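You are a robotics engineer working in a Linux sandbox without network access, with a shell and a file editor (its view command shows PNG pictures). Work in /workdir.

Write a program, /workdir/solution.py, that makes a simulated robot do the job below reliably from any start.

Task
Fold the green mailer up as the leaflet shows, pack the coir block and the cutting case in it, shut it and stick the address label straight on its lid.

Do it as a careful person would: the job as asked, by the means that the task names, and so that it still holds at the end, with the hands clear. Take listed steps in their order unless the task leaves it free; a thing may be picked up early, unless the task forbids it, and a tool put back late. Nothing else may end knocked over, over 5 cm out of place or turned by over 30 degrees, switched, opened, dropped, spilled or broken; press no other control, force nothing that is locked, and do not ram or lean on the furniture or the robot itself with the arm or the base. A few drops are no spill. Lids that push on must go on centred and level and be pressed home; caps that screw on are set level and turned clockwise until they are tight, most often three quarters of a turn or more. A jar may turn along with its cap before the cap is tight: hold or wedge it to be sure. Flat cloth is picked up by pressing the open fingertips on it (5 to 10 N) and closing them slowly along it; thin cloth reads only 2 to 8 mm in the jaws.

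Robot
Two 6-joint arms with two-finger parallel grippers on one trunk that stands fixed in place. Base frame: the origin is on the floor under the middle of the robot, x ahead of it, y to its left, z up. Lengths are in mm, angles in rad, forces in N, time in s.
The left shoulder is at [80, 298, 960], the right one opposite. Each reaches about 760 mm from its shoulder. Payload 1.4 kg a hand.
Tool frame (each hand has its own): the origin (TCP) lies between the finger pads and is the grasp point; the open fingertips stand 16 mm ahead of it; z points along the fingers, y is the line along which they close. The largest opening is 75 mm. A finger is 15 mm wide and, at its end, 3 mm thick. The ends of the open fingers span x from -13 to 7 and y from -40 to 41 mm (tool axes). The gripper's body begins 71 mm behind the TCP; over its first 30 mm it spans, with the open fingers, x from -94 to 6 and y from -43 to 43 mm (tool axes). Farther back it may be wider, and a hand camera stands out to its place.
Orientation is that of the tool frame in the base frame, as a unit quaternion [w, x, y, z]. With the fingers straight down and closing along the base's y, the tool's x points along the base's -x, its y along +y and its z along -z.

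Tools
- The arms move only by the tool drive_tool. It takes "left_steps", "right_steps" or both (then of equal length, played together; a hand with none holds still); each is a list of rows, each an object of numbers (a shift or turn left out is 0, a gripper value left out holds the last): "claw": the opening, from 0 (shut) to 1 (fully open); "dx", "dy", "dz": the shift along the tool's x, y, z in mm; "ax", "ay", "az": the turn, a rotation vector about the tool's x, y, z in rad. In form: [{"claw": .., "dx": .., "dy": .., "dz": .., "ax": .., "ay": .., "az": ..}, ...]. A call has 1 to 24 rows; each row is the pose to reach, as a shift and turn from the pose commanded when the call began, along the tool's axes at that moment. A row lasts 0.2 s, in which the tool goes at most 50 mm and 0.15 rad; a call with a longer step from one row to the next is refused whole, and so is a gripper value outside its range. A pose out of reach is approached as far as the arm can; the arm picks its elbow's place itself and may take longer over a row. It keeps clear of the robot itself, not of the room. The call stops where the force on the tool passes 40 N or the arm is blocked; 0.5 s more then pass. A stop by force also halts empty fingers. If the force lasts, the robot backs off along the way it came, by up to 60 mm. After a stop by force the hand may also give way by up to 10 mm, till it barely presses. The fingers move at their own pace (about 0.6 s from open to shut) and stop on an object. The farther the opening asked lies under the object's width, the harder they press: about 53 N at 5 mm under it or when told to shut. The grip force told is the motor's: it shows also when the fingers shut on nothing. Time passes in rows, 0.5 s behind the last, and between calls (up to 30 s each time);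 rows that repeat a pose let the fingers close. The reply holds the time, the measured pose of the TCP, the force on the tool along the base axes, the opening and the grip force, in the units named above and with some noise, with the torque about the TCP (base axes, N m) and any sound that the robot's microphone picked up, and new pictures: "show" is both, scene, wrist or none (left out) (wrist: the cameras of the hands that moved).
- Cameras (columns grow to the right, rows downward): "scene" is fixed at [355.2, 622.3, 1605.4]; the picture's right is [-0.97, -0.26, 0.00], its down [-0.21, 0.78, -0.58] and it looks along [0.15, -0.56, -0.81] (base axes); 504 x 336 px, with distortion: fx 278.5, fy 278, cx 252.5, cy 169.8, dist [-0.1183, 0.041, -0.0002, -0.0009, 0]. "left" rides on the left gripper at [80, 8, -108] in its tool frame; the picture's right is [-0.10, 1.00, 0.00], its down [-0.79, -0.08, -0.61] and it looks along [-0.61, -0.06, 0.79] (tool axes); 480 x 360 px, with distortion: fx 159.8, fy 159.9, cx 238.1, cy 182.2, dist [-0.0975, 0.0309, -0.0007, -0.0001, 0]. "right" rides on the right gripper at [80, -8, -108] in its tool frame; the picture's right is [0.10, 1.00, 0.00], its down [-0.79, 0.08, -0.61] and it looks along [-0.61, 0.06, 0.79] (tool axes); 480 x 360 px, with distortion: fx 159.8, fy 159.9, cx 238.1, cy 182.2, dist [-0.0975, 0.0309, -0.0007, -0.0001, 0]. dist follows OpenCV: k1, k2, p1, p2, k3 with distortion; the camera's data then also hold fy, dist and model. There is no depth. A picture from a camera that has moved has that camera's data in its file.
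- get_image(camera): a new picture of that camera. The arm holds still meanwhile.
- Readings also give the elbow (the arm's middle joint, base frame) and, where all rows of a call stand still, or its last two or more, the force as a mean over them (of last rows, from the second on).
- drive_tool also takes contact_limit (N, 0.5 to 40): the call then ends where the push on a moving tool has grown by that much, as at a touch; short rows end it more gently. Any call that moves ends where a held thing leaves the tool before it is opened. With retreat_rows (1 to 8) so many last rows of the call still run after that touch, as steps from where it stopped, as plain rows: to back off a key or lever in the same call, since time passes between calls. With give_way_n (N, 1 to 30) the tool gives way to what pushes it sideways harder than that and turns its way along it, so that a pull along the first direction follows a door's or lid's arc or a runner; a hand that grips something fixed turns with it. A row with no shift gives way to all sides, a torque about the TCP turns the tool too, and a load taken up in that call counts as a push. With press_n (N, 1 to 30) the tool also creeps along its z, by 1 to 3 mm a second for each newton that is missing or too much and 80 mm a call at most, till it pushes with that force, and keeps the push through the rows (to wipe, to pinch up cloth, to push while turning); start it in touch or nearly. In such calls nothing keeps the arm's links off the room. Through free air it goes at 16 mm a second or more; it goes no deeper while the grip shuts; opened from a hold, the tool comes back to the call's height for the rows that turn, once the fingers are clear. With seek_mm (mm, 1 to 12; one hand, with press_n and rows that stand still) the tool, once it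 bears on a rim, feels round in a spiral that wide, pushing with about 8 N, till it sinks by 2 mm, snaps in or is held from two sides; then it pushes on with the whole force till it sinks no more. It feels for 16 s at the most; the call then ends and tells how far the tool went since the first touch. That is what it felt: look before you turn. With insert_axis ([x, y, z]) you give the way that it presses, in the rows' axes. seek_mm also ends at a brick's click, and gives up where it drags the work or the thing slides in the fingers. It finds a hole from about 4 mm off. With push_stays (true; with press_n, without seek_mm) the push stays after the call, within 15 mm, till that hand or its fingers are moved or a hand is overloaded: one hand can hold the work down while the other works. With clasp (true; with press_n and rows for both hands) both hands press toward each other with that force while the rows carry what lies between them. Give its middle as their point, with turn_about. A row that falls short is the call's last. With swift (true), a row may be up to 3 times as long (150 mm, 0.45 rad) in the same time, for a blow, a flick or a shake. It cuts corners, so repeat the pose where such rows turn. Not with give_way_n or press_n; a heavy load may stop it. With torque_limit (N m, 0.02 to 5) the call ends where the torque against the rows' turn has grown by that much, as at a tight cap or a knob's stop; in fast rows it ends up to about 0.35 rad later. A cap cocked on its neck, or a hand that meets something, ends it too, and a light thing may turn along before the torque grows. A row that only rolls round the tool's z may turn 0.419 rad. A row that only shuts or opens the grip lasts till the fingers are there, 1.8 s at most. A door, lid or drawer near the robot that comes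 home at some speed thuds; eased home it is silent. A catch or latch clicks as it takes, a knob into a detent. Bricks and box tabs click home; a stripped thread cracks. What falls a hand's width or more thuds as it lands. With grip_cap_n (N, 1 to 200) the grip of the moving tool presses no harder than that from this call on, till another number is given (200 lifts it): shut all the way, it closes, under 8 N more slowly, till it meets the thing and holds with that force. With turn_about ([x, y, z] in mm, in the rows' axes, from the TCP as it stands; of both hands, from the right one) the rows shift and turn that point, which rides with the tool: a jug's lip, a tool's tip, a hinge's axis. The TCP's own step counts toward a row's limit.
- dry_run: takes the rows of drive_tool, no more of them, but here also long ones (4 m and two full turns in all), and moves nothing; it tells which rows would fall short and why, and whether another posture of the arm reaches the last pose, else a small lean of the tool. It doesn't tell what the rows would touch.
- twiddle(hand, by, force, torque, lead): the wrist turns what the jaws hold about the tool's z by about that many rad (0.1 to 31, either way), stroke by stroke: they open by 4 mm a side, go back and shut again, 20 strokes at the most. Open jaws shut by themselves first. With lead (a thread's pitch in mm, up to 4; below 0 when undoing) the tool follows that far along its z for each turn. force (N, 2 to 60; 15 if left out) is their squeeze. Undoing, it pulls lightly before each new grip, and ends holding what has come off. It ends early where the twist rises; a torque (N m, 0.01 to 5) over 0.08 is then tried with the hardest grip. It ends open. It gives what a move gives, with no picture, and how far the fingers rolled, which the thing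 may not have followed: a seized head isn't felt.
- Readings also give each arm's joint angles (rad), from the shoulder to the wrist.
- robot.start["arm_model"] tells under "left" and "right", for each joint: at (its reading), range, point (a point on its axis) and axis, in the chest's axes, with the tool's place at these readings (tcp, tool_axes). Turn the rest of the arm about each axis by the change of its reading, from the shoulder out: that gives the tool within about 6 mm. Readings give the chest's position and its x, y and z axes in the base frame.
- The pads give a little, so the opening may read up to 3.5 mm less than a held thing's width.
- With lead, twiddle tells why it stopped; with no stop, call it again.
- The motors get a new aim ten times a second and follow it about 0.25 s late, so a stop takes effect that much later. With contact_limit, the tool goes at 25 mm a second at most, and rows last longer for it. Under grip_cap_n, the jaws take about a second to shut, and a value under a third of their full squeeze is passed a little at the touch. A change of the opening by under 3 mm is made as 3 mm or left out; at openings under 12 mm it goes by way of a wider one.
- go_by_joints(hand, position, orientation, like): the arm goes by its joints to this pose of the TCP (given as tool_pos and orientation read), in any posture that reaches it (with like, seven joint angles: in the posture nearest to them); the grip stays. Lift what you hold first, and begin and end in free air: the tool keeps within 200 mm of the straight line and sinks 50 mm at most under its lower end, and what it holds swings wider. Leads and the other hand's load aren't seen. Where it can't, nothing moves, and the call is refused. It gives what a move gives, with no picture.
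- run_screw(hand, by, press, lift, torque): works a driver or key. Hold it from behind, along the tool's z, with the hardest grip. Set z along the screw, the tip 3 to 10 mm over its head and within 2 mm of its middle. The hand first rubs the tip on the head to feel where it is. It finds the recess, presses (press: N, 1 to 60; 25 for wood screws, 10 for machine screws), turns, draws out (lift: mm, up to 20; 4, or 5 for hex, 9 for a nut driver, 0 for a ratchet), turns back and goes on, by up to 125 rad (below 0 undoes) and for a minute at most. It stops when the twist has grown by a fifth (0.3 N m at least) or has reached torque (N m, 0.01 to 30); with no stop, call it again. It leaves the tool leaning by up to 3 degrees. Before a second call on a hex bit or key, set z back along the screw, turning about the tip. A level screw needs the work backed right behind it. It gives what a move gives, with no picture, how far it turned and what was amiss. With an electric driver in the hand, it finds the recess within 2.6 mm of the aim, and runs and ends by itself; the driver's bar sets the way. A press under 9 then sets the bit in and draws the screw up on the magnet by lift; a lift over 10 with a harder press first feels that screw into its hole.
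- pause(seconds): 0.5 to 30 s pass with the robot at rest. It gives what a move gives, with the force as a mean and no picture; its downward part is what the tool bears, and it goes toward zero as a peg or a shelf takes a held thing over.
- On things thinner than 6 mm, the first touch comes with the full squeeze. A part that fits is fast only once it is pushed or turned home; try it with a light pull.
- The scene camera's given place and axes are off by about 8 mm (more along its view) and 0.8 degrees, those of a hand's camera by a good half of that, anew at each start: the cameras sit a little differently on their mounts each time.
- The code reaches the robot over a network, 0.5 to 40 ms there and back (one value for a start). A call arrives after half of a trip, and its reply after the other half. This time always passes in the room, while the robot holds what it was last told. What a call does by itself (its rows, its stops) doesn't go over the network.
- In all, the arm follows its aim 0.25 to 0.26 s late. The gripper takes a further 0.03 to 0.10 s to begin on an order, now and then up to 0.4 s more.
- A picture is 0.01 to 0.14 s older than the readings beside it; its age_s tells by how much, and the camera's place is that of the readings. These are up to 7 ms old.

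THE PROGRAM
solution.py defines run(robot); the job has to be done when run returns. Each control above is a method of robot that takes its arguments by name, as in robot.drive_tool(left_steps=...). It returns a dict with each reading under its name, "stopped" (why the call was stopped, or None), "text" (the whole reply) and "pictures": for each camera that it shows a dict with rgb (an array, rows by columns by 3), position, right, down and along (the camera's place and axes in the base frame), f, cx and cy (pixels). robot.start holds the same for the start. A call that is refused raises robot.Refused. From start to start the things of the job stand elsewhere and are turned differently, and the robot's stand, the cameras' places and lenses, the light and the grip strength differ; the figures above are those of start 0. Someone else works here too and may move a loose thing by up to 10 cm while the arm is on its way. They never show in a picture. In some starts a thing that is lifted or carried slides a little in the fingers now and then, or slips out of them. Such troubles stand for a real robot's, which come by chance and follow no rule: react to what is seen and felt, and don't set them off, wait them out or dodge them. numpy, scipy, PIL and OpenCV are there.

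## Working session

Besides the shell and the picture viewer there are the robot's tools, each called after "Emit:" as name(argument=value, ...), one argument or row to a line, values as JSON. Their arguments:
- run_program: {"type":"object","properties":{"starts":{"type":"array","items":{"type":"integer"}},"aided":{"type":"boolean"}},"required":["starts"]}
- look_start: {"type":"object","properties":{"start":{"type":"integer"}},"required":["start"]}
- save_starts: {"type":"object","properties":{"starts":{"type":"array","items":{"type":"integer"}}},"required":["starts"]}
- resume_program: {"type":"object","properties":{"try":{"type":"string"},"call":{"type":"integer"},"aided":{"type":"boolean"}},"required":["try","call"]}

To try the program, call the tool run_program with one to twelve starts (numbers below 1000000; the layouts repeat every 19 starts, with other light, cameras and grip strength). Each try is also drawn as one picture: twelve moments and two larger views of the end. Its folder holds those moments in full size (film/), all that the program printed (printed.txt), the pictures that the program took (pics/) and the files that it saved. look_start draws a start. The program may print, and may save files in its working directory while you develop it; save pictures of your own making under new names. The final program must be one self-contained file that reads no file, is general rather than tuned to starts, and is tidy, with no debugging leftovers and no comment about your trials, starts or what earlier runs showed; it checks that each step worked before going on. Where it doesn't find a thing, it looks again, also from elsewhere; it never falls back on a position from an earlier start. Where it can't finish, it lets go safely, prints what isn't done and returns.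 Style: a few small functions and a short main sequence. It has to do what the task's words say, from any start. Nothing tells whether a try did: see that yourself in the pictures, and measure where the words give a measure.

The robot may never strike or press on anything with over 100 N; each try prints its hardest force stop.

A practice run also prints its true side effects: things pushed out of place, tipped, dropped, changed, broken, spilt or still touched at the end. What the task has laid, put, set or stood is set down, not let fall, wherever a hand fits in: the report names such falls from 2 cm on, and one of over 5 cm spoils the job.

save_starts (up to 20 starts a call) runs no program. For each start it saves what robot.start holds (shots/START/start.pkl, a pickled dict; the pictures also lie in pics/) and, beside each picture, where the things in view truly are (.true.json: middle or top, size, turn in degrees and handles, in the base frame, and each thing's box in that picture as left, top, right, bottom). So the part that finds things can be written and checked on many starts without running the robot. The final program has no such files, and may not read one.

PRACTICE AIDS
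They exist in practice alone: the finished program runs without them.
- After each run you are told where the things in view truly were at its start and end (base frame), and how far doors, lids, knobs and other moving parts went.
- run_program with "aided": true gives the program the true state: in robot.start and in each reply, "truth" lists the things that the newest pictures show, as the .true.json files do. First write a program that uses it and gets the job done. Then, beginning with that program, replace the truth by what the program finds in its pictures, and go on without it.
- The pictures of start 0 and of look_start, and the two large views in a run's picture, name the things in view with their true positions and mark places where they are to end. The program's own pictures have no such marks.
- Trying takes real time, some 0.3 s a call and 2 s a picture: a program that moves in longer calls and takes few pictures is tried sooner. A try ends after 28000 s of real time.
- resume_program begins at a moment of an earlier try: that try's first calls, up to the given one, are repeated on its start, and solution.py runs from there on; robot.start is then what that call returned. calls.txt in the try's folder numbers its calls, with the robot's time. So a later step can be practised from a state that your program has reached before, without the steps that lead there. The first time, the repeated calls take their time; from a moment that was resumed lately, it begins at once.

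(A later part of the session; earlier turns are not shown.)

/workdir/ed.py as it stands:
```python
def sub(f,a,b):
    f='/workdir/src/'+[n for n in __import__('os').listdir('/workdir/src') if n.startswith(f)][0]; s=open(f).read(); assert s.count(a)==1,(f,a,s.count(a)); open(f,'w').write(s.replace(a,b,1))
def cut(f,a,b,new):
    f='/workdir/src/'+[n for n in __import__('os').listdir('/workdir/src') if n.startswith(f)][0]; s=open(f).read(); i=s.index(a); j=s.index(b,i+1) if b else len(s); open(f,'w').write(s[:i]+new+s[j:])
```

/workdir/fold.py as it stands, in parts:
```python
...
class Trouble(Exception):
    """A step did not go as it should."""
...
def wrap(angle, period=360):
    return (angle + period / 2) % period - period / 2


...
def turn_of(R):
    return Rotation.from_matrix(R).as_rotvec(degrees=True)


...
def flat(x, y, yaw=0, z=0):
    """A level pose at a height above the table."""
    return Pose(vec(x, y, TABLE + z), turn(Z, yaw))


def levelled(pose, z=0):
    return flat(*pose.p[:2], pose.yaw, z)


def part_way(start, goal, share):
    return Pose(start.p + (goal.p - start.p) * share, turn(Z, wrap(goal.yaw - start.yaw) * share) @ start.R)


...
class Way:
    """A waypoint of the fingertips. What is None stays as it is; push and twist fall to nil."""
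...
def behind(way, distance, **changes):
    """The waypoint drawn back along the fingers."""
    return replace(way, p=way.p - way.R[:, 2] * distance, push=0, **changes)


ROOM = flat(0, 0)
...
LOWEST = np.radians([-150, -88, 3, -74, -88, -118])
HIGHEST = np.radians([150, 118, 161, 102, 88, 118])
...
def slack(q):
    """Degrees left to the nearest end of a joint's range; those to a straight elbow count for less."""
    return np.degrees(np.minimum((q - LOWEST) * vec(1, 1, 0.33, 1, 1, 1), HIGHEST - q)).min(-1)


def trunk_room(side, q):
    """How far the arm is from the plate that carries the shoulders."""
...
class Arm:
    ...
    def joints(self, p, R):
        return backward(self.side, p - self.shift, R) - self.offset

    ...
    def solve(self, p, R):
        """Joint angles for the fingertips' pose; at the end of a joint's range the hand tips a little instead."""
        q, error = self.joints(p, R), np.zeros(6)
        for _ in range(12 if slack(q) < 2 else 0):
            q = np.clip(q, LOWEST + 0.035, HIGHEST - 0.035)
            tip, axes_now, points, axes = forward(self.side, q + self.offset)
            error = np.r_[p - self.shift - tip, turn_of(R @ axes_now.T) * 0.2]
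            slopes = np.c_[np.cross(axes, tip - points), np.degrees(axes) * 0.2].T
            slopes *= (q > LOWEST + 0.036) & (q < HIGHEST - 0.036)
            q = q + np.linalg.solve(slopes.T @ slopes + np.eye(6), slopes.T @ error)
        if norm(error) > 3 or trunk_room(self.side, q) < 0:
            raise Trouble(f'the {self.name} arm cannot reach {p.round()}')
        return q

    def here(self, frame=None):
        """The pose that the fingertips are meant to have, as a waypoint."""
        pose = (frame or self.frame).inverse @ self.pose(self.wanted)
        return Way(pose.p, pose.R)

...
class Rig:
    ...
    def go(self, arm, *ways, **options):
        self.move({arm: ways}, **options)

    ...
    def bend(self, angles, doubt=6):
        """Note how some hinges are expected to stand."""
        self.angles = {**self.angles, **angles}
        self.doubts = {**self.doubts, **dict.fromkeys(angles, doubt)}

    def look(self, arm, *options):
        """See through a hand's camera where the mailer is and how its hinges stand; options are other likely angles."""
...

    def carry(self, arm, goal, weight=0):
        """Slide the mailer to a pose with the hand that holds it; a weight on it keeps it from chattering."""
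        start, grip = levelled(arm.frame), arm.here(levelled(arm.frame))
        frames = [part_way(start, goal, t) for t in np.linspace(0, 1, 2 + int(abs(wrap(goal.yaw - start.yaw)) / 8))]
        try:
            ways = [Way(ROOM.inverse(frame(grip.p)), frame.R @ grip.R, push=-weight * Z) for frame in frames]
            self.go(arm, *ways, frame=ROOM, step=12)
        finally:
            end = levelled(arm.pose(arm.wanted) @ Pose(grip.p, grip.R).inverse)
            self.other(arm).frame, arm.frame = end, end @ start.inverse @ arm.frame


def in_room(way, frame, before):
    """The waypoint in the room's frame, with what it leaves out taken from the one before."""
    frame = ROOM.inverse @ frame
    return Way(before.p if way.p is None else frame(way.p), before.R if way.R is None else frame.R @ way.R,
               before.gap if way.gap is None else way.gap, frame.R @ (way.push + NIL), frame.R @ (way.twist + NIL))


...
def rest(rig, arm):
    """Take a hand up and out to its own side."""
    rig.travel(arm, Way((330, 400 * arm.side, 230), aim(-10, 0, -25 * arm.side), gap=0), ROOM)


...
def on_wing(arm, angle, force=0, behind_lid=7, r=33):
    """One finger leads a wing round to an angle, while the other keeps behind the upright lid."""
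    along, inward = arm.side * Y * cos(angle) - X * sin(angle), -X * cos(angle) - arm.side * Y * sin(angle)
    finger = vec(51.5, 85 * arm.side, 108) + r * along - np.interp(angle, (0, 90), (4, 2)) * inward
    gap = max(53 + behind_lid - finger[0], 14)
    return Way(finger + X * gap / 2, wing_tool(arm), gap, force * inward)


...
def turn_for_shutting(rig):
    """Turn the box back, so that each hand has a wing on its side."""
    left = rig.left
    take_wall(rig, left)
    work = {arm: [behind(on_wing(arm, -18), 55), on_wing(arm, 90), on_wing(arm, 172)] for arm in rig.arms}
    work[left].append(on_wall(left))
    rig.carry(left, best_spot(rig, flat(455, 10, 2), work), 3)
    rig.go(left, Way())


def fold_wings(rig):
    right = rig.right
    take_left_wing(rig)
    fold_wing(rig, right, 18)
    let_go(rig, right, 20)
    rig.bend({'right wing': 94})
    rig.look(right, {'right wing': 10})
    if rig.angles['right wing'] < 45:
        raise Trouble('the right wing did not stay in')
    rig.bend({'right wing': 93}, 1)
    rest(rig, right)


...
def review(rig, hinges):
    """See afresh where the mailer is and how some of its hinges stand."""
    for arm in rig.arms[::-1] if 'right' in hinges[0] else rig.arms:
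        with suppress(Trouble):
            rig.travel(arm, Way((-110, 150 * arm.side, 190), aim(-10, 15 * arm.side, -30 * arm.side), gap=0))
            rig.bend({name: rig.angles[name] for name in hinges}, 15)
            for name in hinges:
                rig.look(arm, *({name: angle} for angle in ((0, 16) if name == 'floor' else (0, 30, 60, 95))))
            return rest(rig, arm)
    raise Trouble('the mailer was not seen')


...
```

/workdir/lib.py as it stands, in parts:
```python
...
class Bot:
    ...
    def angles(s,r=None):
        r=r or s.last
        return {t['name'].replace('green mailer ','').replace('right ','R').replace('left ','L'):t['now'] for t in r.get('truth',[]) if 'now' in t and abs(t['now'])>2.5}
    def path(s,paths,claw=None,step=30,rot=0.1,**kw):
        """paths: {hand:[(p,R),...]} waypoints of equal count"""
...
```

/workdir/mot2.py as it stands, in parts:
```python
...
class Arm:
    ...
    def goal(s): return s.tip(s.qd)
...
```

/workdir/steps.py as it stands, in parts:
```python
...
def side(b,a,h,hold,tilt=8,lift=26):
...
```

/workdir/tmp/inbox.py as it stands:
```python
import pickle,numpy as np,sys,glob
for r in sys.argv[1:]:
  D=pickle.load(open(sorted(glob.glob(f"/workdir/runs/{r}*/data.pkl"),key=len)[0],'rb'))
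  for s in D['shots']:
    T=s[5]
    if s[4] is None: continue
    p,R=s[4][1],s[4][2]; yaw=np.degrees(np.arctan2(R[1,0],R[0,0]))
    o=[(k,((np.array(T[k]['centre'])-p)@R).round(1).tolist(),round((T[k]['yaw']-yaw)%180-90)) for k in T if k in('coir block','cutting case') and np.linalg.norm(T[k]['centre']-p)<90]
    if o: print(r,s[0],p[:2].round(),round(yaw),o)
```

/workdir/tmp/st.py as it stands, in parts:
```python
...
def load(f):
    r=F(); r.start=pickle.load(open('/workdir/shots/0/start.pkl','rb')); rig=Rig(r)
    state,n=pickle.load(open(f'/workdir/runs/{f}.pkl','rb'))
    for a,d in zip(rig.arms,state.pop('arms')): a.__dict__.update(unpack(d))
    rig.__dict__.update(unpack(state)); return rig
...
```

```bash
cd /workdir; python3 tmp/inbox.py 092 093 | awk '{c[$1]++; if (c[$1]<=3) print}' | cut -c1-200; ./ll 092 | grep -v 'withdraw' | sed -n '1,48p' | cut -c1-200; echo; ./ll 093 | grep -v withdraw | sed -n '/LOOK fold_wings/p;/TROUBLE/,/stick_label/p' | cut -c1-200 | head -50
```

```text
092 294 [426. 169.] -104 [('coir block', [0.7, -6.8, 11.0], 1), ('cutting case', [0.4, -10.0, 28.0], -1)]
092 301 [456.  17.] 2 [('coir block', [-8.8, -1.3, 12.0], -5), ('cutting case', [-15.6, 4.9, 29.0], -11)]
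092 309 [455.  17.] 2 [('coir block', [-8.3, -1.5, 11.0], -5), ('cutting case', [-15.1, 4.8, 28.0], -11)]
093 298 [426. 168.] -101 [('coir block', [-0.1, -6.9, 11.0], 1), ('cutting case', [1.2, -8.7, 28.0], 0)]
093 305 [458.  15.] 2 [('coir block', [-12.6, 2.4, 12.0], -6), ('cutting case', [-17.3, 11.6, 28.0], -9)]
093 313 [458.  15.] 2 [('coir block', [-13.2, 2.4, 11.0], -6), ('cutting case', [-18.0, 6.5, 28.0], -8)]
resume 091_start13/fold_wings
===== turn_for_shutting call 292 804s
294 LOOK take_wall l 0.86/115 [427 168 3] -104.6 tilt [-0.1 1. ] err [1.4 -1.2] -0.7 front:90/89 back:90/89
295 take_wall l [-5 92 30] d [0 -1 0] 
296 pinch l [-5 92 30] d [0 -1 -1] w 8.7 
 spot turn_for_shutting<run [455. 10.] 2 edge 335
298 carry l [58 36 31] d [-5 -2 -2] w 8.7 
299 turn_for_shutting l [-5 92 30] d [0 4 -1] w 8.7 
===== fold_wings call 299 835s
301 LOOK take_lid r 0.94/103 [456 14 1] 2.1 tilt [-0.1 0.1] err [-0.1 -2.7] 0.4 front:90/90 back:90/89 Linner:90/95
302 take_lid r [54 -60 108] d [-3 2 -2] 
303 pinch r [54 -60 108] d [-2 2 -2] w 2.2 
304 take_lid r [52 -60 108] d [0 2 -1] w 2.2 
305 let_go l [-52 92 95] d [-3 1 1] 
306 fold_wing r [52 -60 108] d [0 1 -4] w 1.9 
309 LOOK fold_wing l 0.88/127 [455 12 0] 2.3 tilt [-0.3 0.2] err [-0. -5.2] 0.6 front:90/? back:90/90 Ltop:90/85
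310 fold_wing l [74 115 108] d [-1 0 0] 
311 fold_wing l [46 116 108] d [-15 -5 -3] 
312 fold_wing l [44 65 108] d [-5 2 -3] 
313 fold_wing l [51 52 108] d [-3 2 -2] w 7.4 
315 pinch l [51 52 108] d [-3 2 -3] w 6.5 
316 let_go r [52 -127 160] d [0 -4 -3] 
317 fold_wing l [51 52 108] d [-2 2 -5] w 6.2 
319 LOOK fold_wing r 0.86/137 [456 12 -1] 4.6 tilt [0.1 0.1] err [0.3 -2.1] 0.6 front:90/? back:90/90 lid:-3/-1 Ltop:90/85 Lwing:172/172
320 fold_wing r [75 -115 108] d [3 2 10] 
321 fold_wing r [48 -116 108] d [-12 8 -5] 
322 fold_wing r [45 -65 108] d [-5 2 0] 
323 fold_wing r [46 -52 108] d [-3 -2 -2] 
325 let_go r [46 -107 151] d [0 -2 -2] 
 options 0.95/104 0.94/118
326 LOOK fold_wings r 0.94/118 [452 10 -1] 4.9 tilt [-0.6 0.1] err [-1.8 -0.8] 0.9 front:90/? back:90/90 Ltop:90/85 Lwing:172/172 Rwing:10/94
TROUBLE the right wing did not stay in fold_wings:1683
 options 0.84/113 0.84/113 0.84/114 0.74/73 0.75/76
334 LOOK review l 0.84/114 [464 11 -2] 3.5 tilt [0.2 0.4] err [3.3 -3.8] -0.5 front:90/90 back:90/90 Ltop:90/85 Lwing:103/104 Rwing:21/?
 options 0.82/111 0.83/112 0.86/116 0.96/128 0.95/127
335 LOOK review l 0.96/128 [465 11 -1] 3.9 tilt [0.5 -0.2] err [3.6 -3.3] -0.1 front:90/90 back:90/90 Ltop:90/85 Lwing:103/104 Rwing:90/?
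338 LOOK press_wings_in l 0.98/105 [464 13 0] 4.8 tilt [0.1 -0.3] err [2.4 -2. ] 0.8 front:90/90 back:90/90 Ltop:90/85 Lwing:103/104 Rwing:90/94
340 LOOK press_wings_in r 0.96/105 [462 12 0] 3.5 tilt [-0. -0.5] err [0.8 -2.2] -0.5 front:90/? back:90/? Ltop:90/85 Lwing:103/104 Rwing:88/94
341 press_wings_in l [50 52 108] d [1 2 0] w 6.8 
341 press_wings_in r [45 -52 108] d [4 -2 -1] | Lwing:172 Rwing:155 Linner:94 @[464 18] 4.0
342 let_go r [45 -107 151] d [2 -4 -2] | Lwing:172 Rwing:94 Linner:94 @[462 9] 5.1
344 pinch l [50 52 108] d [-1 -3 0] w 6.5 
345 fold_wing l [50 52 108] d [-1 -2 -3] w 6.5 
347 LOOK fold_wing r 0.89/100 [463 5 0] 6.3 tilt [-0.7 0.2] err [0.7 -4.5] 0.6 front:90/? back:90/90 Ltop:90/85 Lwing:172/172 Rwing:86/94
TROUBLE the right arm cannot reach [552. -135. 872.] fold_wings:1678 fold_wing:1627 go:669 move:664 solve:242
 options 0.85/127 0.85/127 0.96/127 0.74/71 0.74/71
354 LOOK review l 0.96/127 [472 11 -1] 6.8 tilt [0.4 -0.2] err [2.8 -3.7] -0.1 front:90/90 back:90/90 Ltop:90/85 Lwing:103/104 Rwing:92/?
 options 0.85/127 0.75/114 0.74/111 0.85/127 0.85/127

330 LOOK fold_wings r 0.81/88 [460 6 3] 4.7 tilt [-0. 0.5] err [1.2 -2.3] 0.7 front:90/? back:90/90 Ltop:90/85 Lwing:172/172 Rwing:86/94
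TROUBLE injected shut_lid:1739 tuck_flap:6
 options 0.90/125 0.60/84 0.91/126 0.90/125 0.72/88
353 LOOK review l 0.91/126 [472 -16 -1] -1.7 tilt [-0.4 -0.2] err [1.8 -2.7] -0.6 front:90/90 back:90/91 lid:38/37 flap:87/72 Ltop:90/85 Lwing:103/103 Rwing:93/93
 options 0.93/128 0.68/101 0.96/128 0.96/128 0.92/127
354 LOOK review l 0.96/128 [472 -15 0] -1.7 tilt [-0.2 -0.4] err [1.1 -1.9] -0.6 front:90/90 back:90/91 lid:38/37 flap:70/72 Ltop:90/85 Lwing:103/103 Rwing:93/93
357 LOOK press_wings_in l 0.95/129 [470 -13 -1] -1.8 tilt [0.2 -0.1] err [-0.5 -0.3] -0.6 front:90/90 back:90/91 lid:38/37 flap:72/72 Ltop:90/85 Lwing:103/103 Rwing:93/93
359 LOOK press_wings_in r 0.74/111 [471 -14 0] -2.5 tilt [0.5 -0.7] err [0.9 -0.7] -1.3 front:90/? back:90/? lid:34/? flap:82/? Ltop:90/85 Lwing:103/103 Rwing:93/93
360 press_wings_in l [24 52 99] d [9 11 2] w 6.7 
360 press_wings_in r [19 -51 95] d [13 -13 5] | Lwing:172 Rwing:138 lid:33 Linner:94 @[484 -3] -1.7
361 let_go r [-4 -106 132] d [1 -1 0] | Lwing:172 Rwing:94 lid:34 Linner:94 flap:47 @[473 -19] -2.3 tilt 1
363 pinch l [24 52 99] d [0 -3 2] w 6.3 
364 tuck_flap l [50 52 108] d [6 3 2] w 6.1 
 spot tuck_flap<tuck_flap [485. -25.] -6 edge 235
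365 carry l [67 38 108] d [2 0 2] w 6.1 
366 tuck_flap l [17 52 93] d [-3 0 -1] w 6.1 
368 LOOK tuck_flap r 0.87/80 [487 -28 1] -3.7 tilt [-0.2 -0. ] err [10.7 -1.4] -0.2 front:90/90 back:90/90 lid:44/56 flap:60/56 Ltop:90/85 Lwing:172/172 Rwing:93/93
369 tuck_flap r [-46 0 166] d [-1 2 -2] 
370 bend_flap l [17 52 93] d [2 1 0] w 6.1 
370 bend_flap r [-62 0 128] d [-10 -11 -21] 
371 bend_flap l [20 52 96] d [-12 -6 2] w 6.1 
371 bend_flap r [-29 0 100] d [-6 -19 -21] 
372 bend_flap l [11 52 85] d [-21 -11 4] w 6.3 
372 bend_flap r [-37 0 78] d [-3 -23 -19] 
373 bend_flap l [7 52 77] d [-23 -13 5] w 6.3 
373 bend_flap r [-42 0 70] d [1 -24 -15] 
374 tuck_flap l [7 52 77] d [-9 -5 0] w 6.1 
374 tuck_flap r [-59 0 78] d [-3 -4 -1] 
375 tuck_flap r [-3 0 107] d [-1 -3 -1] 
 options 0.81/77 0.52/55
376 LOOK tuck_flap r 0.81/77 [484 -36 1] 2.6 tilt [1.5 -0.2] err [-1.7 -2.8] 0.8 front:90/89 back:90/91 lid:68/66 flap:103/104 Ltop:90/85 Lwing:172/172 Rwing:93/93
377 shut_lid r [-9 0 95] d [-3 0 -3] 
378 shut_lid l [9 52 81] d [-8 -5 1] w 6.1 
379 shut_lid l [-20 146 100] d [-2 2 -2] 
380 shut_lid r [-18 0 65] d [-3 1 -7] 
382 lift_off r [-18 0 145] d [0 -3 -2] 
 options 0.81/88 0.84/92 0.52/59
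385 LOOK shut_lid r 0.84/92 [485 -33 2] 1.7 tilt [0.7 -0.6] err [-1.6 0.6] 0.5 front:90/89 back:90/91 lid:85/91 flap:103/88 Ltop:90/85 Lwing:100/102 Rwing:93/93
===== stick_label call 385 986s
```

```bash
cd /workdir && ./b 'resume="091_start13/fold_wings", first="turn_for_shutting", stop="fold_wings", hack="""
def rep(rig, tag):
    rig.call("get_image", camera="left"); T = dict(TRUTH); rig.call("get_image", camera="scene"); T = {**T, **TRUTH}; p = truth_pose(T)
    say("REP", tag, p.p[:2].round(), round(p.yaw), "z", T.get("green mailer", {}).get("centre"), T.get("green mailer", {}).get("tilt"), *[(p.inverse(T[k]["centre"]).round(1), round(wrap(T[k]["yaw"] - p.yaw - 90, 180))) for k in CONTENTS if k in T])
def exp(rig):
    left = rig.left; take_wall(rig, left); a = levelled(left.frame); b = flat(455, 10, 2); rep(rig, "start")
    for lift, step in ((4, 12), (12, 12), (0, 4), (0, 30)):
        for s, g in ((a, b), (b, a)):
            w = on_wall(left); frames = [part_way(s, g, t) for t in np.linspace(0, 1, 14 if step > 5 else 80)]
            rig.go(left, Way(w.p + lift * Z), frame=s)
            rig.go(left, *[Way(ROOM.inverse(f(w.p + lift * Z)), f.R @ w.R) for f in (frames if step < 20 else frames[::2] + frames[-1:])], frame=ROOM, step=step)
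            rep(rig, (lift, step))
            rig.go(left, w, frame=g)
exp.__name__ = "turn_for_shutting"
STEPS = {(exp if k is turn_for_shutting else k): v for k, v in STEPS.items()}
"""'
```

```text
(no output)
```

Emit:
resume_program(
  try="091_start13",
  call=292,
  aided=true,
)

```text
start 13: the program ran to its end; ended at 708 s after 58 calls; force stops 0; side effects: swap box left side is still touched; swap box left inner is still touched; picture: runs/094_start13/film.png
truly, at the start (base frame, mm): green mailer middle [500.0, 85.0, 736.0], turned 61.0 degrees; coir block middle [432.0, 473.0, 743.0], turned 22.0 degrees; green mailer inside top [496.0, 87.0, 738.0], turned 61.0 degrees; cutting case middle [640.0, 396.0, 743.0], turned 90.0 degrees; address label middle [433.0, -247.0, 810.0], turned -113.0 degrees; green mailer left lid wing middle [308.0, 68.0, 736.0], turned to 0.0 degrees (shut 90.0, open 0.0); green mailer left back ear middle [375.0, 22.0, 736.0], turned to 0.0 degrees (shut 90.0, open 0.0); green mailer right lid wing middle [409.0, 255.0, 736.0], turned to 0.0 degrees (shut 90.0, open 0.0); green mailer left inner wall middle [409.0, -82.0, 736.0], turned to -0.0 degrees (shut 90.0, open 0.0); green mailer left wall top middle [424.0, -54.0, 736.0], turned to -0.0 degrees (shut 90.0, open 0.0); green mailer tuck flap middle [292.0, 198.0, 736.0], turned to -0.0 degrees (shut 90.0, open 0.0); green mailer left outer wall middle [440.0, -25.0, 736.0], turned to -0.0 degrees (shut 90.0, open 0.0); green mailer lid middle [359.0, 161.0, 736.0], turned to -0.0 degrees (shut 90.0, open 0.0); green mailer right back ear middle [485.0, 224.0, 736.0], turned to 0.0 degrees (shut 90.0, open 0.0); green mailer back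 wall middle [429.0, 124.0, 736.0], turned to -0.0 degrees (shut 90.0, open 0.0); green mailer left front ear middle [515.0, -54.0, 736.0], turned to -0.0 degrees (shut 90.0, open 0.0)
truly, at the end (base frame, mm): green mailer middle [426.0, 167.0, 737.0], turned 167.0 degrees; green mailer inside top [425.0, 164.0, 738.0], turned 167.0 degrees; address label middle [433.0, -247.0, 810.0], turned -113.0 degrees; green mailer left wall top middle [515.0, 146.0, 796.0], turned to 82.9 degrees (shut 90.0, open 0.0); green mailer left outer wall middle [519.0, 146.0, 766.0], turned to 90.2 degrees (shut 90.0, open 0.0); green mailer left front ear middle [522.0, 175.0, 765.0], turned to 89.7 degrees (shut 90.0, open 0.0); green mailer left lid wing middle [517.0, 92.0, 846.0], turned to 0.4 degrees (shut 90.0, open 0.0); green mailer front wall middle [437.0, 218.0, 766.0], turned to 89.9 degrees (shut 90.0, open 0.0); green mailer back wall middle [414.0, 117.0, 766.0], turned to 89.9 degrees (shut 90.0, open 0.0); green mailer lid middle [414.0, 116.0, 845.0], turned to -0.8 degrees (shut 90.0, open 0.0); green mailer tuck flap middle [413.0, 115.0, 921.0], turned to -1.1 degrees (shut 90.0, open 0.0); green mailer right inner wall middle [339.0, 188.0, 767.0], turned to 90.1 degrees (shut 90.0, open 0.0); green mailer right wall top middle [335.0, 189.0, 796.0], turned to 89.2 degrees (shut 90.0, open 0.0); green mailer right outer wall middle [332.0, 189.0, 766.0], turned to 89.5 degrees (shut 90.0, open 0.0); green mailer right lid wing middle [311.0, 141.0, 846.0], turned to 1.2 degrees (shut 90.0, open 0.0); label feeder middle [477.0, -266.0, 772.0], turned -113.0 degrees
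truly, parts that move: green mailer left lid wing turns from 90 (shut) to 0 (open) degrees: 0 at the start, 0 to 0.4 on the way, 0.4 at the end; green mailer left back ear turns from 90 (shut) to 0 (open) degrees: 0 at the start, 0 to 0 on the way, 0 at the end; green mailer right lid wing turns from 90 (shut) to 0 (open) degrees: 0 at the start, 0 to 1.2 on the way, 1.2 at the end; green mailer left inner wall turns from 90 (shut) to 0 (open) degrees: -0 at the start, -0 to 97.6 on the way, 97.6 at the end; green mailer left wall top turns from 90 (shut) to 0 (open) degrees: -0 at the start, -0 to 86 on the way, 82.9 at the end; green mailer tuck flap turns from 90 (shut) to 0 (open) degrees: -0 at the start, -1.2 to -0 on the way, -1.1 at the end; green mailer left outer wall turns from 90 (shut) to 0 (open) degrees: -0 at the start, -0 to 90.3 on the way, 90.2 at the end; green mailer lid turns from 90 (shut) to 0 (open) degrees: -0 at the start, -0.9 to -0 on the way, -0.8 at the end
```

```bash
cd /workdir; ./ll | grep -E 'REP|TROUBLE|FAIL|!!' | cut -c1-200
```

```text
REP start [424. 170.] -104 z [424.0, 170.0, 737.0] 0 (array([1. , -9.8, 29. ]), 0)
REP (4, 12) [452. 14.] 1 z [452.0, 14.0, 736.0] 0 (array([-5.7, -4.9, 11. ]), -3) (array([-13.7, -2.7, 28. ]), -9)
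REP (4, 12) [424. 171.] -104 z [424.0, 171.0, 737.0] 0 (array([-5.1, -4.5, 12. ]), -3) (array([-10.9, -1.9, 29. ]), -8)
REP (12, 12) [449. 17.] 2 z [449.0, 17.0, 739.0] 1 (array([-5.6, -5. , 14. ]), -3) (array([-11.5, -1.7, 31. ]), -8)
REP (12, 12) [429. 175.] -104 z [429.0, 175.0, 740.0] 1 (array([-4.9, -5.2, 15. ]), -3) (array([-11.7, -2.8, 32. ]), -9)
REP (0, 4) [456. 16.] 1 z [456.0, 16.0, 737.0] 0 (array([-10.4, -0.8, 12. ]), -6) (array([-17.3, 6.3, 29. ]), -9)
REP (0, 4) [426. 171.] -104 z [426.0, 171.0, 737.0] 0 (array([-9.2, -1. , 12. ]), -6) (array([-15.3, 6.7, 29. ]), -9)
REP (0, 30) [457. 14.] 1 z [457.0, 14.0, 737.0] 0 (array([-17.1, 4.1, 12. ]), -10) (array([-19.9, 17.2, 29. ]), -6)
REP (0, 30) [426. 167.] -103 z [426.0, 167.0, 737.0] 0 (array([-11.8, 3.8, 12. ]), -7) (array([-12.8, 16.9, 28. ]), -1)
```

```bash
cd /workdir && cat > tmp/r1.py <<'EOF'
import sys; sys.path.insert(0,'/workdir/tmp')
from st import *
for run in ('091_start13','091_start10','091_start0','091_start16','091_start18','091_start12'):
  rig=load(run+'/shut_lid'); print(run,np.degrees(rig.right.offset).round(),np.degrees(rig.left.offset).round())
  for a in rig.arms:
   for f in (flat(455,10,2),flat(463,5,6.3),flat(435,10,0)):
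    o=[]
    for w in (behind(on_wing(a,-18),55),on_wing(a,-18),on_wing(a,172)):
        q=a.joints(f(w.p),f.R@w.R)
        try: a.solve(f(w.p),f.R@w.R); ok=''
        except Trouble: ok='X'
        o.append(f'{np.degrees(q).round().astype(int)}{slack(q):.0f}{ok}')
    if run[-2:] in('13','10'): print(' ',a.name,f.p[:2],*o)
EOF
python3 tmp/r1.py
```

```text
091_start13 [ 0.  0.  0. -3.  1.  3.] [ 0. -0.  1.  1. -1.  3.]
  left [455.  10.] [ 5 52 58 78 70 97]18 [-1 48 69 53 71 78]17 [-10  42  82  26  68  57]20
  left [463.   5.] [ 5 44 71 61 71 85]17 [-1 43 79 36 69 66]19 [-10  40  88  13  65  47]23
  left [435.  10.] [  5  51  59  82  70 102]16 [-2 47 70 57 71 83]17 [-10  41  85  28  68  60]20
  right [455.  10.] [  5  54  39  85 -53 -88]12 [ 10  55  47  71 -53 -80]14 [ 17  50  56  58 -51 -69]17
  right [463.   5.] [  5  76  -2 111 -53 -95]-9X [  9  67  23  88 -53 -87]7 [ 17  57  42  70 -52 -76]13
  right [435.  10.] [  5  45  56  75 -53 -85]18 [ 10  47  62  62 -52 -77]19 [ 18  44  68  49 -50 -65]21
091_start10 [ 0.  0.  0. -3.  2. -2.] [-0.  0.  0. -0. -1. -3.]
  left [455.  10.] [  5  52  57  78  71 100]17 [-2 49 68 53 71 81]17 [-10  43  81  26  68  61]20
  left [463.   5.] [ 5 45 70 60 71 88]17 [-2 44 78 36 69 69]19 [-11  41  86  14  65  51]23
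  left [435.  10.] [  4  51  58  82  70 105]13 [-2 48 69 56 71 86]17 [-11  41  83  28  68  64]20
  right [455.  10.] [  4  54  40  85 -54 -85]12 [  9  54  48  71 -53 -77]15 [ 17  49  58  57 -52 -65]18
  right [463.   5.] [  4  75  -1 111 -54 -92]-9X [  9  65  26  87 -54 -84]8 [ 16  56  44  70 -53 -72]14
  right [435.  10.] [  4  44  57  75 -54 -82]18 [  9  46  63  62 -53 -73]20 [ 17  43  70  49 -51 -61]22
091_start0 [0. 0. 0. 2. 1. 2.] [-0. -1.  1.  1. -3.  5.]
091_start16 [ 0.  0. -0.  1.  1. -2.] [ 0.  0.  0.  1.  0. -0.]
091_start18 [-0.  1. -0. -2. -0. -2.] [ 1.  0.  0. -1.  1.  2.]
091_start12 [ 0.  0.  0.  3.  0. -3.] [-1.  1. -2. -6. -2.  0.]
```

```bash
cd /workdir
cat > tmp/e3.py <<'EOF'
from ed import *
cut('2', '        q, error = self.joints(p, R), np.zeros(6)', '            raise Trouble(f\'the {self.name} arm cannot', '''        def miss(q):
            pose = self.pose(q)
            return np.r_[pose.p - p, turn_of(pose.R @ R.T) * 0.2]

        q, bounds = self.joints(p, R), (LOWEST + 0.035, HIGHEST - 0.035)
        if slack(q) < 2:
            q = least_squares(miss, q.clip(LOWEST + 0.04, HIGHEST - 0.04), bounds=bounds, max_nfev=20).x
        if norm(miss(q)) > 3 or trunk_room(self.side, q) < 0:
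''')
cut('4', '    def carry(self', '        finally:', '''    def carry(self, arm, goal, lift=0):
        """Slide or lift the mailer to a pose with the hand that holds it."""
        start, grip = levelled(arm.frame), arm.here(levelled(arm.frame))
        shares = np.linspace(0, 1, 2 + int(abs(wrap(goal.yaw - start.yaw)) / 8))
        frames = [levelled(part_way(start, goal, share), lift) for share in shares] + [goal]
        try:
            self.go(arm, *[in_room(grip, frame, Way()) for frame in frames], frame=ROOM, step=12)
''')
sub('8p', '''    """Turn the box back, so that each hand has a wing on its side."""''', '''    """Turn the box back, so that each hand has a wing on its side; dragged, it would shake its contents about."""''')
sub('8p', '''flat(455, 10, 2), work), 3)
    rig.go(left, Way())
''', '''flat(445, 10, -2), work), lift=16)
''')
sub('8p', '''    rig.look(right, {'right wing': 10})
    if rig.angles['right wing'] < 45:
        raise Trouble('the right wing did not stay in')
    rig.bend({'right wing': 93}, 1)
    rest(rig, right)
''', '''    review(rig, ['right wing'])
    if rig.angles['right wing'] < 45:
        raise Trouble('the right wing did not stay in')
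    rig.bend({'right wing': 93}, 1)
''')
sub('9', '''    for arm in rig.arms[::-1] if 'right' in hinges[0] else rig.arms:
        with suppress(Trouble):
''', '''    for arm in rig.arms[::-1] if 'right' in hinges[0] else rig.arms:
        with suppress(Trouble):
            if arm.holds:
                continue
''')
EOF
PYTHONPATH=. python3 tmp/e3.py; ./build final; python3 tmp/r1.py | head -8; grep '=====' runs/091_start{13,16,18}/log.txt | grep -E 'crease|right_side|left_side|_front|fold_back'
./b 'resume=["091_start13/fold_wings", "091_start16/fold_right_side", "091_start18/crease_walls"], first={"091_start13/fold_wings": "turn_for_shutting"}, show=("raise_curled_side", "take_flap", "take_front"), hack="""
DONE = set()
def once(name, tag, after=True):
    f = globals()[name]
    def g(*a, **k):
        key = (name, tag, a[1].name if len(a) > 1 and isinstance(a[1], Arm) else "")
        hit = tag in RES[0] and key not in DONE; DONE.add(key)
        if hit and not after: raise Trouble("injected before " + name)
        r = f(*a, **k)
        if hit: raise Trouble("injected after " + name)
        return r
    g.__name__ = name; globals()[name] = g
once("check_seat", "16"); once("roll_side", "16"); once("lift_off", "18"); once("take_flap", "18"); once("seat_front", "18")
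_at = attempt
def attempt(rig, step):
    if step.__name__ == {"13": "stick_label", "16": "turn_for_packing", "18": "lean_lid_back"}[RES[0][9:11]]: return False
    return _at(rig, step)
"""'
```

```text
091_start13 [ 0.  0.  0. -3.  1.  3.] [ 0. -0.  1.  1. -1.  3.]
  left [455.  10.] [ 5 52 58 78 70 97]18 [-1 48 69 53 71 78]17 [-10  42  82  26  68  57]20
  left [463.   5.] [ 5 44 71 61 71 85]17 [-1 43 79 36 69 66]19 [-10  40  88  13  65  47]23
  left [435.  10.] [  5  51  59  82  70 102]16 [-2 47 70 57 71 83]17 [-10  41  85  28  68  60]20
  right [455.  10.] [  5  54  39  85 -53 -88]12 [ 10  55  47  71 -53 -80]14 [ 17  50  56  58 -51 -69]17
  right [463.   5.] [  5  76  -2 111 -53 -95]-9 [  9  67  23  88 -53 -87]7 [ 17  57  42  70 -52 -76]13
  right [435.  10.] [  5  45  56  75 -53 -85]18 [ 10  47  62  62 -52 -77]19 [ 18  44  68  49 -50 -65]21
091_start10 [ 0.  0.  0. -3.  2. -2.] [-0.  0.  0. -0. -1. -3.]
runs/091_start13/log.txt:===== crease_walls call 81 204s
runs/091_start13/log.txt:===== fold_front call 129 347s
runs/091_start13/log.txt:===== fold_back call 140 396s
runs/091_start13/log.txt:===== fold_right_side call 180 573s
runs/091_start13/log.txt:===== fold_left_side call 225 753s
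runs/091_start16/log.txt:===== crease_walls call 80 196s
runs/091_start16/log.txt:===== fold_front call 127 325s
runs/091_start16/log.txt:===== fold_back call 138 368s
runs/091_start16/log.txt:===== fold_right_side call 179 534s
runs/091_start16/log.txt:===== fold_left_side call 224 703s
runs/091_start18/log.txt:===== crease_walls call 82 194s
runs/091_start18/log.txt:===== fold_front call 130 314s
runs/091_start18/log.txt:===== fold_back call 141 370s
runs/091_start18/log.txt:===== fold_right_side call 182 533s
runs/091_start18/log.txt:===== fold_left_side call 227 698s
```

Emit:
resume_program(
  try="091_start13",
  call=292,
  aided=true,
)

```text
start 13: the program ran to its end; ended at 732 s after 57 calls; force stops 0; side effects: none; picture: runs/095_start13/film.png
truly, at the start (base frame, mm): green mailer middle [500.0, 85.0, 736.0], turned 61.0 degrees; coir block middle [432.0, 473.0, 743.0], turned 22.0 degrees; green mailer inside top [496.0, 87.0, 738.0], turned 61.0 degrees; cutting case middle [640.0, 396.0, 743.0], turned 90.0 degrees; address label middle [433.0, -247.0, 810.0], turned -113.0 degrees; green mailer left lid wing middle [308.0, 68.0, 736.0], turned to 0.0 degrees (shut 90.0, open 0.0); green mailer left back ear middle [375.0, 22.0, 736.0], turned to 0.0 degrees (shut 90.0, open 0.0); green mailer right lid wing middle [409.0, 255.0, 736.0], turned to 0.0 degrees (shut 90.0, open 0.0); green mailer left inner wall middle [409.0, -82.0, 736.0], turned to -0.0 degrees (shut 90.0, open 0.0); green mailer left wall top middle [424.0, -54.0, 736.0], turned to -0.0 degrees (shut 90.0, open 0.0); green mailer tuck flap middle [292.0, 198.0, 736.0], turned to -0.0 degrees (shut 90.0, open 0.0); green mailer left outer wall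 middle [440.0, -25.0, 736.0], turned to -0.0 degrees (shut 90.0, open 0.0); green mailer lid middle [359.0, 161.0, 736.0], turned to -0.0 degrees (shut 90.0, open 0.0); green mailer right back ear middle [485.0, 224.0, 736.0], turned to 0.0 degrees (shut 90.0, open 0.0); green mailer back wall middle [429.0, 124.0, 736.0], turned to -0.0 degrees (shut 90.0, open 0.0); green mailer left front ear middle [515.0, -54.0, 736.0], turned to -0.0 degrees (shut 90.0, open 0.0)
truly, at the end (base frame, mm): green mailer middle [470.0, -33.0, 736.0], turned -94.0 degrees; address label middle [433.0, -247.0, 810.0], turned -113.0 degrees; green mailer lid middle [470.0, -33.0, 793.0], turned to 91.4 degrees (shut 90.0, open 0.0); green mailer right wall top middle [463.0, -126.0, 796.0], turned to 89.2 degrees (shut 90.0, open 0.0); green mailer front wall middle [418.0, -30.0, 766.0], turned to 89.2 degrees (shut 90.0, open 0.0); green mailer tuck flap middle [421.0, -30.0, 765.0], turned to 88.2 degrees (shut 90.0, open 0.0); green mailer left wall top middle [476.0, 59.0, 796.0], turned to 85.3 degrees (shut 90.0, open 0.0); green mailer right lid wing middle [465.0, -116.0, 772.0], turned to 92.9 degrees (shut 90.0, open 0.0); green mailer back wall middle [520.0, -36.0, 766.0], turned to 91.2 degrees (shut 90.0, open 0.0); green mailer left lid wing middle [476.0, 46.0, 772.0], turned to 103.3 degrees (shut 90.0, open 0.0); green mailer right inner wall middle [464.0, -122.0, 767.0], turned to 90.1 degrees (shut 90.0, open 0.0); green mailer right front ear middle [434.0, -123.0, 765.0], turned to 89.4 degrees (shut 90.0, open 0.0); green mailer right outer wall middle [463.0, -129.0, 766.0], turned to 89.5 degrees (shut 90.0, open 0.0); green mailer left inner wall middle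 [476.0, 56.0, 767.0], turned to 94.0 degrees (shut 90.0, open 0.0); green mailer left outer wall middle [476.0, 63.0, 766.0], turned to 89.5 degrees (shut 90.0, open 0.0); label feeder middle [477.0, -266.0, 772.0], turned -113.0 degrees
truly, parts that move: green mailer left lid wing turns from 90 (shut) to 0 (open) degrees: 0 at the start, 0 to 172 on the way, 103.3 at the end; green mailer left back ear turns from 90 (shut) to 0 (open) degrees: 0 at the start, 0 to 0 on the way, 0 at the end; green mailer right lid wing turns from 90 (shut) to 0 (open) degrees: 0 at the start, 0 to 157.9 on the way, 92.9 at the end; green mailer left inner wall turns from 90 (shut) to 0 (open) degrees: -0 at the start, -0 to 94.6 on the way, 94 at the end; green mailer left wall top turns from 90 (shut) to 0 (open) degrees: -0 at the start, -0 to 86 on the way, 85.3 at the end; green mailer tuck flap turns from 90 (shut) to 0 (open) degrees: -0 at the start, -2.1 to 139 on the way, 88.2 at the end; green mailer left outer wall turns from 90 (shut) to 0 (open) degrees: -0 at the start, -0 to 90.1 on the way, 89.5 at the end; green mailer lid turns from 90 (shut) to 0 (open) degrees: -0 at the start, -1.8 to 91.4 on the way, 91.4 at the end
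GAVE UP stick_label
```

```bash
cd /workdir && python3 tmp/inbox.py 095 | awk 'NR==2||NR==5' | cut -c1-200; ./ll 095 | grep -E 'LOOK|options|carry|spot|!!' | cut -c1-180
```

```text
095 300 [446.  -1.] -2 [('coir block', [0.4, -7.1, 12.0], 1), ('cutting case', [0.5, -10.1, 29.0], 0)]
095 326 [444.  -7.] 0 [('coir block', [0.2, -8.1, 12.0], 0), ('cutting case', [0.2, -11.1, 28.0], -1)]
294 LOOK take_wall l 0.90/137 [428 169 4] -104.1 tilt [0.1 1.1] err [1.9 -0.1] -0.2 front:90/89 back:90/89
 spot turn_for_shutting<run [445. -5.] -2 edge 335
298 carry l [75 36 32] d [-1 -2 0] w 8.7 
300 LOOK take_lid r 0.91/83 [447 -3 0] -1.9 tilt [0.6 -0.1] err [1. -2.1] -0.2 front:90/89 back:90/89 Linner:90/95
308 LOOK fold_wing l 0.88/130 [445 -3 2] -1.8 tilt [-0. 0.] err [-1. -2.5] 0.5 front:90/89 back:90/90 lid:-4/1 Ltop:90/85
318 LOOK fold_wing r 0.82/134 [446 -4 -1] 0.5 tilt [0.4 0.2] err [-1. -1.1] 0.5 front:90/89 back:90/90 lid:-3/-1 Ltop:90/85 Lwing:172/172
 options 0.91/115 0.76/99 0.77/98 0.92/114 0.91/115
326 LOOK review r 0.92/114 [444 -9 -4] 0.1 tilt [-0.7 0.3] err [0.6 -2.2] 0.1 front:90/90 back:90/90 lid:-3/-1 Ltop:90/85 Lwing:172/172 Rwing:60/93
 spot tuck_flap<shut_lid [485. -25.] -6 edge 335
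329 carry l [93 28 108] d [-3 1 -3] w 5.9 
332 LOOK tuck_flap r 0.83/65 [482 -29 0] -3.1 tilt [0.1 -0. ] err [-1.3 -2.1] 0.3 front:90/90 back:90/91 lid:45/43 Ltop:90/85 Lwing:172/172 Rwing:93/93
 options 0.86/76 0.50/44
340 LOOK tuck_flap r 0.86/76 [475 -35 0] 1.2 tilt [1. -0.2] err [-1.4 -4.3] 1.2 front:90/90 back:90/91 lid:68/65 flap:103/105 Ltop:90/85 Lwing:172/172 Rwing:93/93
 options 0.91/84 0.89/79 0.69/62
349 LOOK shut_lid r 0.91/84 [467 -40 2] -2.9 tilt [1.1 -0.2] err [-2.5 -6.5] 1.1 front:90/89 back:90/91 lid:84/91 flap:90/88 Ltop:90/85 Lwing:100/103 Rwing:93/93
```

Emit:
resume_program(
  try="091_start16",
  call=179,
  aided=true,
)

```text
start 16: the program ran to its end; ended at 769 s after 203 calls; force stops 0; side effects: swap box on the floor; picture: runs/096_start16/film.png
truly, at the start (base frame, mm): green mailer middle [471.0, 53.0, 736.0], turned -121.0 degrees; coir block middle [455.0, 328.0, 743.0], turned 13.0 degrees; green mailer inside top [474.0, 51.0, 738.0], turned -121.0 degrees; cutting case middle [596.0, 289.0, 743.0], turned -45.0 degrees; address label middle [543.0, -332.0, 810.0], turned -60.0 degrees; green mailer right inner wall middle [371.0, -109.0, 736.0], turned to -0.0 degrees (shut 90.0, open 0.0); green mailer right wall top middle [388.0, -82.0, 736.0], turned to -0.0 degrees (shut 90.0, open 0.0); green mailer left front ear middle [463.0, 193.0, 736.0], turned to -0.0 degrees (shut 90.0, open 0.0); green mailer right outer wall middle [405.0, -54.0, 736.0], turned to -0.0 degrees (shut 90.0, open 0.0); green mailer right front ear middle [343.0, -4.0, 736.0], turned to -0.0 degrees (shut 90.0, open 0.0); green mailer front wall middle [402.0, 95.0, 736.0], turned to 0.0 degrees (shut 90.0, open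 0.0); green mailer right back ear middle [479.0, -86.0, 736.0], turned to 0.0 degrees (shut 90.0, open 0.0); green mailer left outer wall middle [536.0, 160.0, 736.0], turned to -0.0 degrees (shut 90.0, open 0.0); green mailer left wall top middle [553.0, 188.0, 736.0], turned to -0.0 degrees (shut 90.0, open 0.0); green mailer left inner wall middle [570.0, 215.0, 736.0], turned to -0.0 degrees (shut 90.0, open 0.0); green mailer right lid wing middle [553.0, -121.0, 736.0], turned to 0.0 degrees (shut 90.0, open 0.0)
truly, at the end (base frame, mm): green mailer middle [95.0, 456.0, 53.0], turned -19.0 degrees; coir block middle [479.0, 505.0, 743.0], turned 90.0 degrees; green mailer inside top [95.0, 457.0, 49.0], turned -19.0 degrees; cutting case middle [382.0, 502.0, 743.0], turned 88.0 degrees; address label middle [543.0, -332.0, 810.0], turned -60.0 degrees; label feeder middle [585.0, -308.0, 772.0], turned -60.0 degrees
truly, parts that move: green mailer right inner wall turns from 90 (shut) to 0 (open) degrees: -0 at the start, -0 to 110.9 on the way, 89.7 at the end; green mailer right wall top turns from 90 (shut) to 0 (open) degrees: -0 at the start, -0 to 98.5 on the way, 89.7 at the end; green mailer left front ear turns from 90 (shut) to 0 (open) degrees: -0 at the start, -29 to 156.3 on the way, 87.6 at the end; green mailer right outer wall turns from 90 (shut) to 0 (open) degrees: -0 at the start, -0.3 to 90.4 on the way, 89.5 at the end; green mailer right front ear turns from 90 (shut) to 0 (open) degrees: -0 at the start, -29 to 152.4 on the way, 89.4 at the end; green mailer front wall turns from 90 (shut) to 0 (open) degrees: 0 at the start, 0 to 149 on the way, 89.2 at the end; green mailer right back ear turns from 90 (shut) to 0 (open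) degrees: 0 at the start, -1.2 to 157.3 on the way, 89.4 at the end; green mailer left outer wall turns from 90 (shut) to 0 (open) degrees: -0 at the start, -5.3 to 90.4 on the way, 13.5 at the end
fold_right_side: injected after check_seat
fold_left_side: injected after roll_side
fold_left_side: the left side wall did not click
fold_left_side: the left side wall did not click
fold_left_side: the left side wall did not click
fold_left_side: the right arm cannot reach [203. 181. 823.]
GAVE UP fold_left_side
```

Emit:
resume_program(
  try="091_start18",
  call=82,
  aided=true,
)

```text
start 18: the program ran to its end; ended at 586 s after 188 calls; force stops 0; side effects: none; picture: runs/097_start18/film.png
truly, at the start (base frame, mm): green mailer middle [359.0, 109.0, 736.0], turned -92.0 degrees; coir block middle [431.0, 440.0, 743.0], turned 115.0 degrees; green mailer inside top [363.0, 108.0, 738.0], turned -92.0 degrees; cutting case middle [594.0, 414.0, 743.0], turned -154.0 degrees; address label middle [438.0, -247.0, 810.0], turned -93.0 degrees; green mailer right front ear middle [276.0, -4.0, 736.0], turned to -0.0 degrees (shut 90.0, open 0.0); green mailer right wall top middle [354.0, -50.0, 736.0], turned to -0.0 degrees (shut 90.0, open 0.0); green mailer right outer wall middle [355.0, -17.0, 736.0], turned to -0.0 degrees (shut 90.0, open 0.0); green mailer right inner wall middle [353.0, -82.0, 736.0], turned to -0.0 degrees (shut 90.0, open 0.0); green mailer front wall middle [278.0, 111.0, 736.0], turned to -0.0 degrees (shut 90.0, open 0.0); green mailer right back ear middle [435.0, -9.0, 736.0], turned to 0.0 degrees (shut 90.0, open 0.0); green mailer left inner wall middle [364.0, 299.0, 736.0], turned to -0.0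 degrees (shut 90.0, open 0.0); green mailer left wall top middle [363.0, 267.0, 736.0], turned to -0.0 degrees (shut 90.0, open 0.0); green mailer left outer wall middle [362.0, 234.0, 736.0], turned to -0.0 degrees (shut 90.0, open 0.0); green mailer left front ear middle [283.0, 226.0, 736.0], turned to -0.0 degrees (shut 90.0, open 0.0); green mailer back wall middle [440.0, 106.0, 736.0], turned to -0.0 degrees (shut 90.0, open 0.0)
truly, at the end (base frame, mm): green mailer middle [431.0, -41.0, 737.0], turned 5.0 degrees; coir block middle [470.0, 504.0, 743.0], turned -90.0 degrees; green mailer inside top [431.0, -37.0, 738.0], turned 5.0 degrees; cutting case middle [370.0, 504.0, 743.0], turned -89.0 degrees; address label middle [438.0, -247.0, 810.0], turned -93.0 degrees; green mailer tuck flap middle [412.0, 153.0, 852.0], turned to 1.3 degrees (shut 90.0, open 0.0); label feeder middle [486.0, -249.0, 772.0], turned -93.0 degrees; green mailer left front ear middle [323.0, -111.0, 764.0], turned to -12.1 degrees (shut 90.0, open 0.0); green mailer left lid wing middle [312.0, 85.0, 805.0], turned to 1.1 degrees (shut 90.0, open 0.0); green mailer lid middle [418.0, 95.0, 804.0], turned to -0.1 degrees (shut 90.0, open 0.0); green mailer front wall middle [436.0, -96.0, 766.0], turned to 83.4 degrees (shut 90.0, open 0.0); green mailer right lid wing middle [523.0, 105.0, 805.0], turned to 1.2 degrees (shut 90.0, open 0.0); green mailer left outer wall middle [306.0, -53.0, 737.0], turned to 0.0 degrees (shut 90.0, open 0.0); green mailer left wall top middle [273.0, -57.0, 737.0], turned to 0.0 degrees (shut 90.0, open 0.0); green mailer left inner wall middle [241.0, -60.0, 736.0], turned to -0.1 degrees (shut 90.0, open 0.0); green mailer right front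 ear middle [551.0, -90.0, 764.0], turned to -12.1 degrees (shut 90.0, open 0.0)
truly, parts that move: green mailer right front ear turns from 90 (shut) to 0 (open) degrees: -0 at the start, -28.9 to -0 on the way, -12.1 at the end; green mailer right wall top turns from 90 (shut) to 0 (open) degrees: -0 at the start, -0 to 0.1 on the way, 0.1 at the end; green mailer right outer wall turns from 90 (shut) to 0 (open) degrees: -0 at the start, -0.8 to 3.2 on the way, 0 at the end; green mailer right inner wall turns from 90 (shut) to 0 (open) degrees: -0 at the start, -0 to -0 on the way, -0 at the end; green mailer front wall turns from 90 (shut) to 0 (open) degrees: -0 at the start, -0 to 148.9 on the way, 83.4 at the end; green mailer right back ear turns from 90 (shut) to 0 (open) degrees: 0 at the start, 0 to 0.9 on the way, 0.8 at the end; green mailer left inner wall turns from 90 (shut) to 0 (open) degrees: -0 at the start, -3.8 to -0 on the way, -0.1 at the end; green mailer left wall top turns from 90 (shut) to 0 (open) degrees: -0 at the start, -5.5 to 0.2 on the way, 0 at the end
crease_walls: injected after lift_off
fold_back: injected after take_flap
fold_back: injected after lift_off
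fold_back: no free way for the right arm
fold_back: a pose was out of reach
fold_back: the mailer was not seen
GAVE UP fold_back
```

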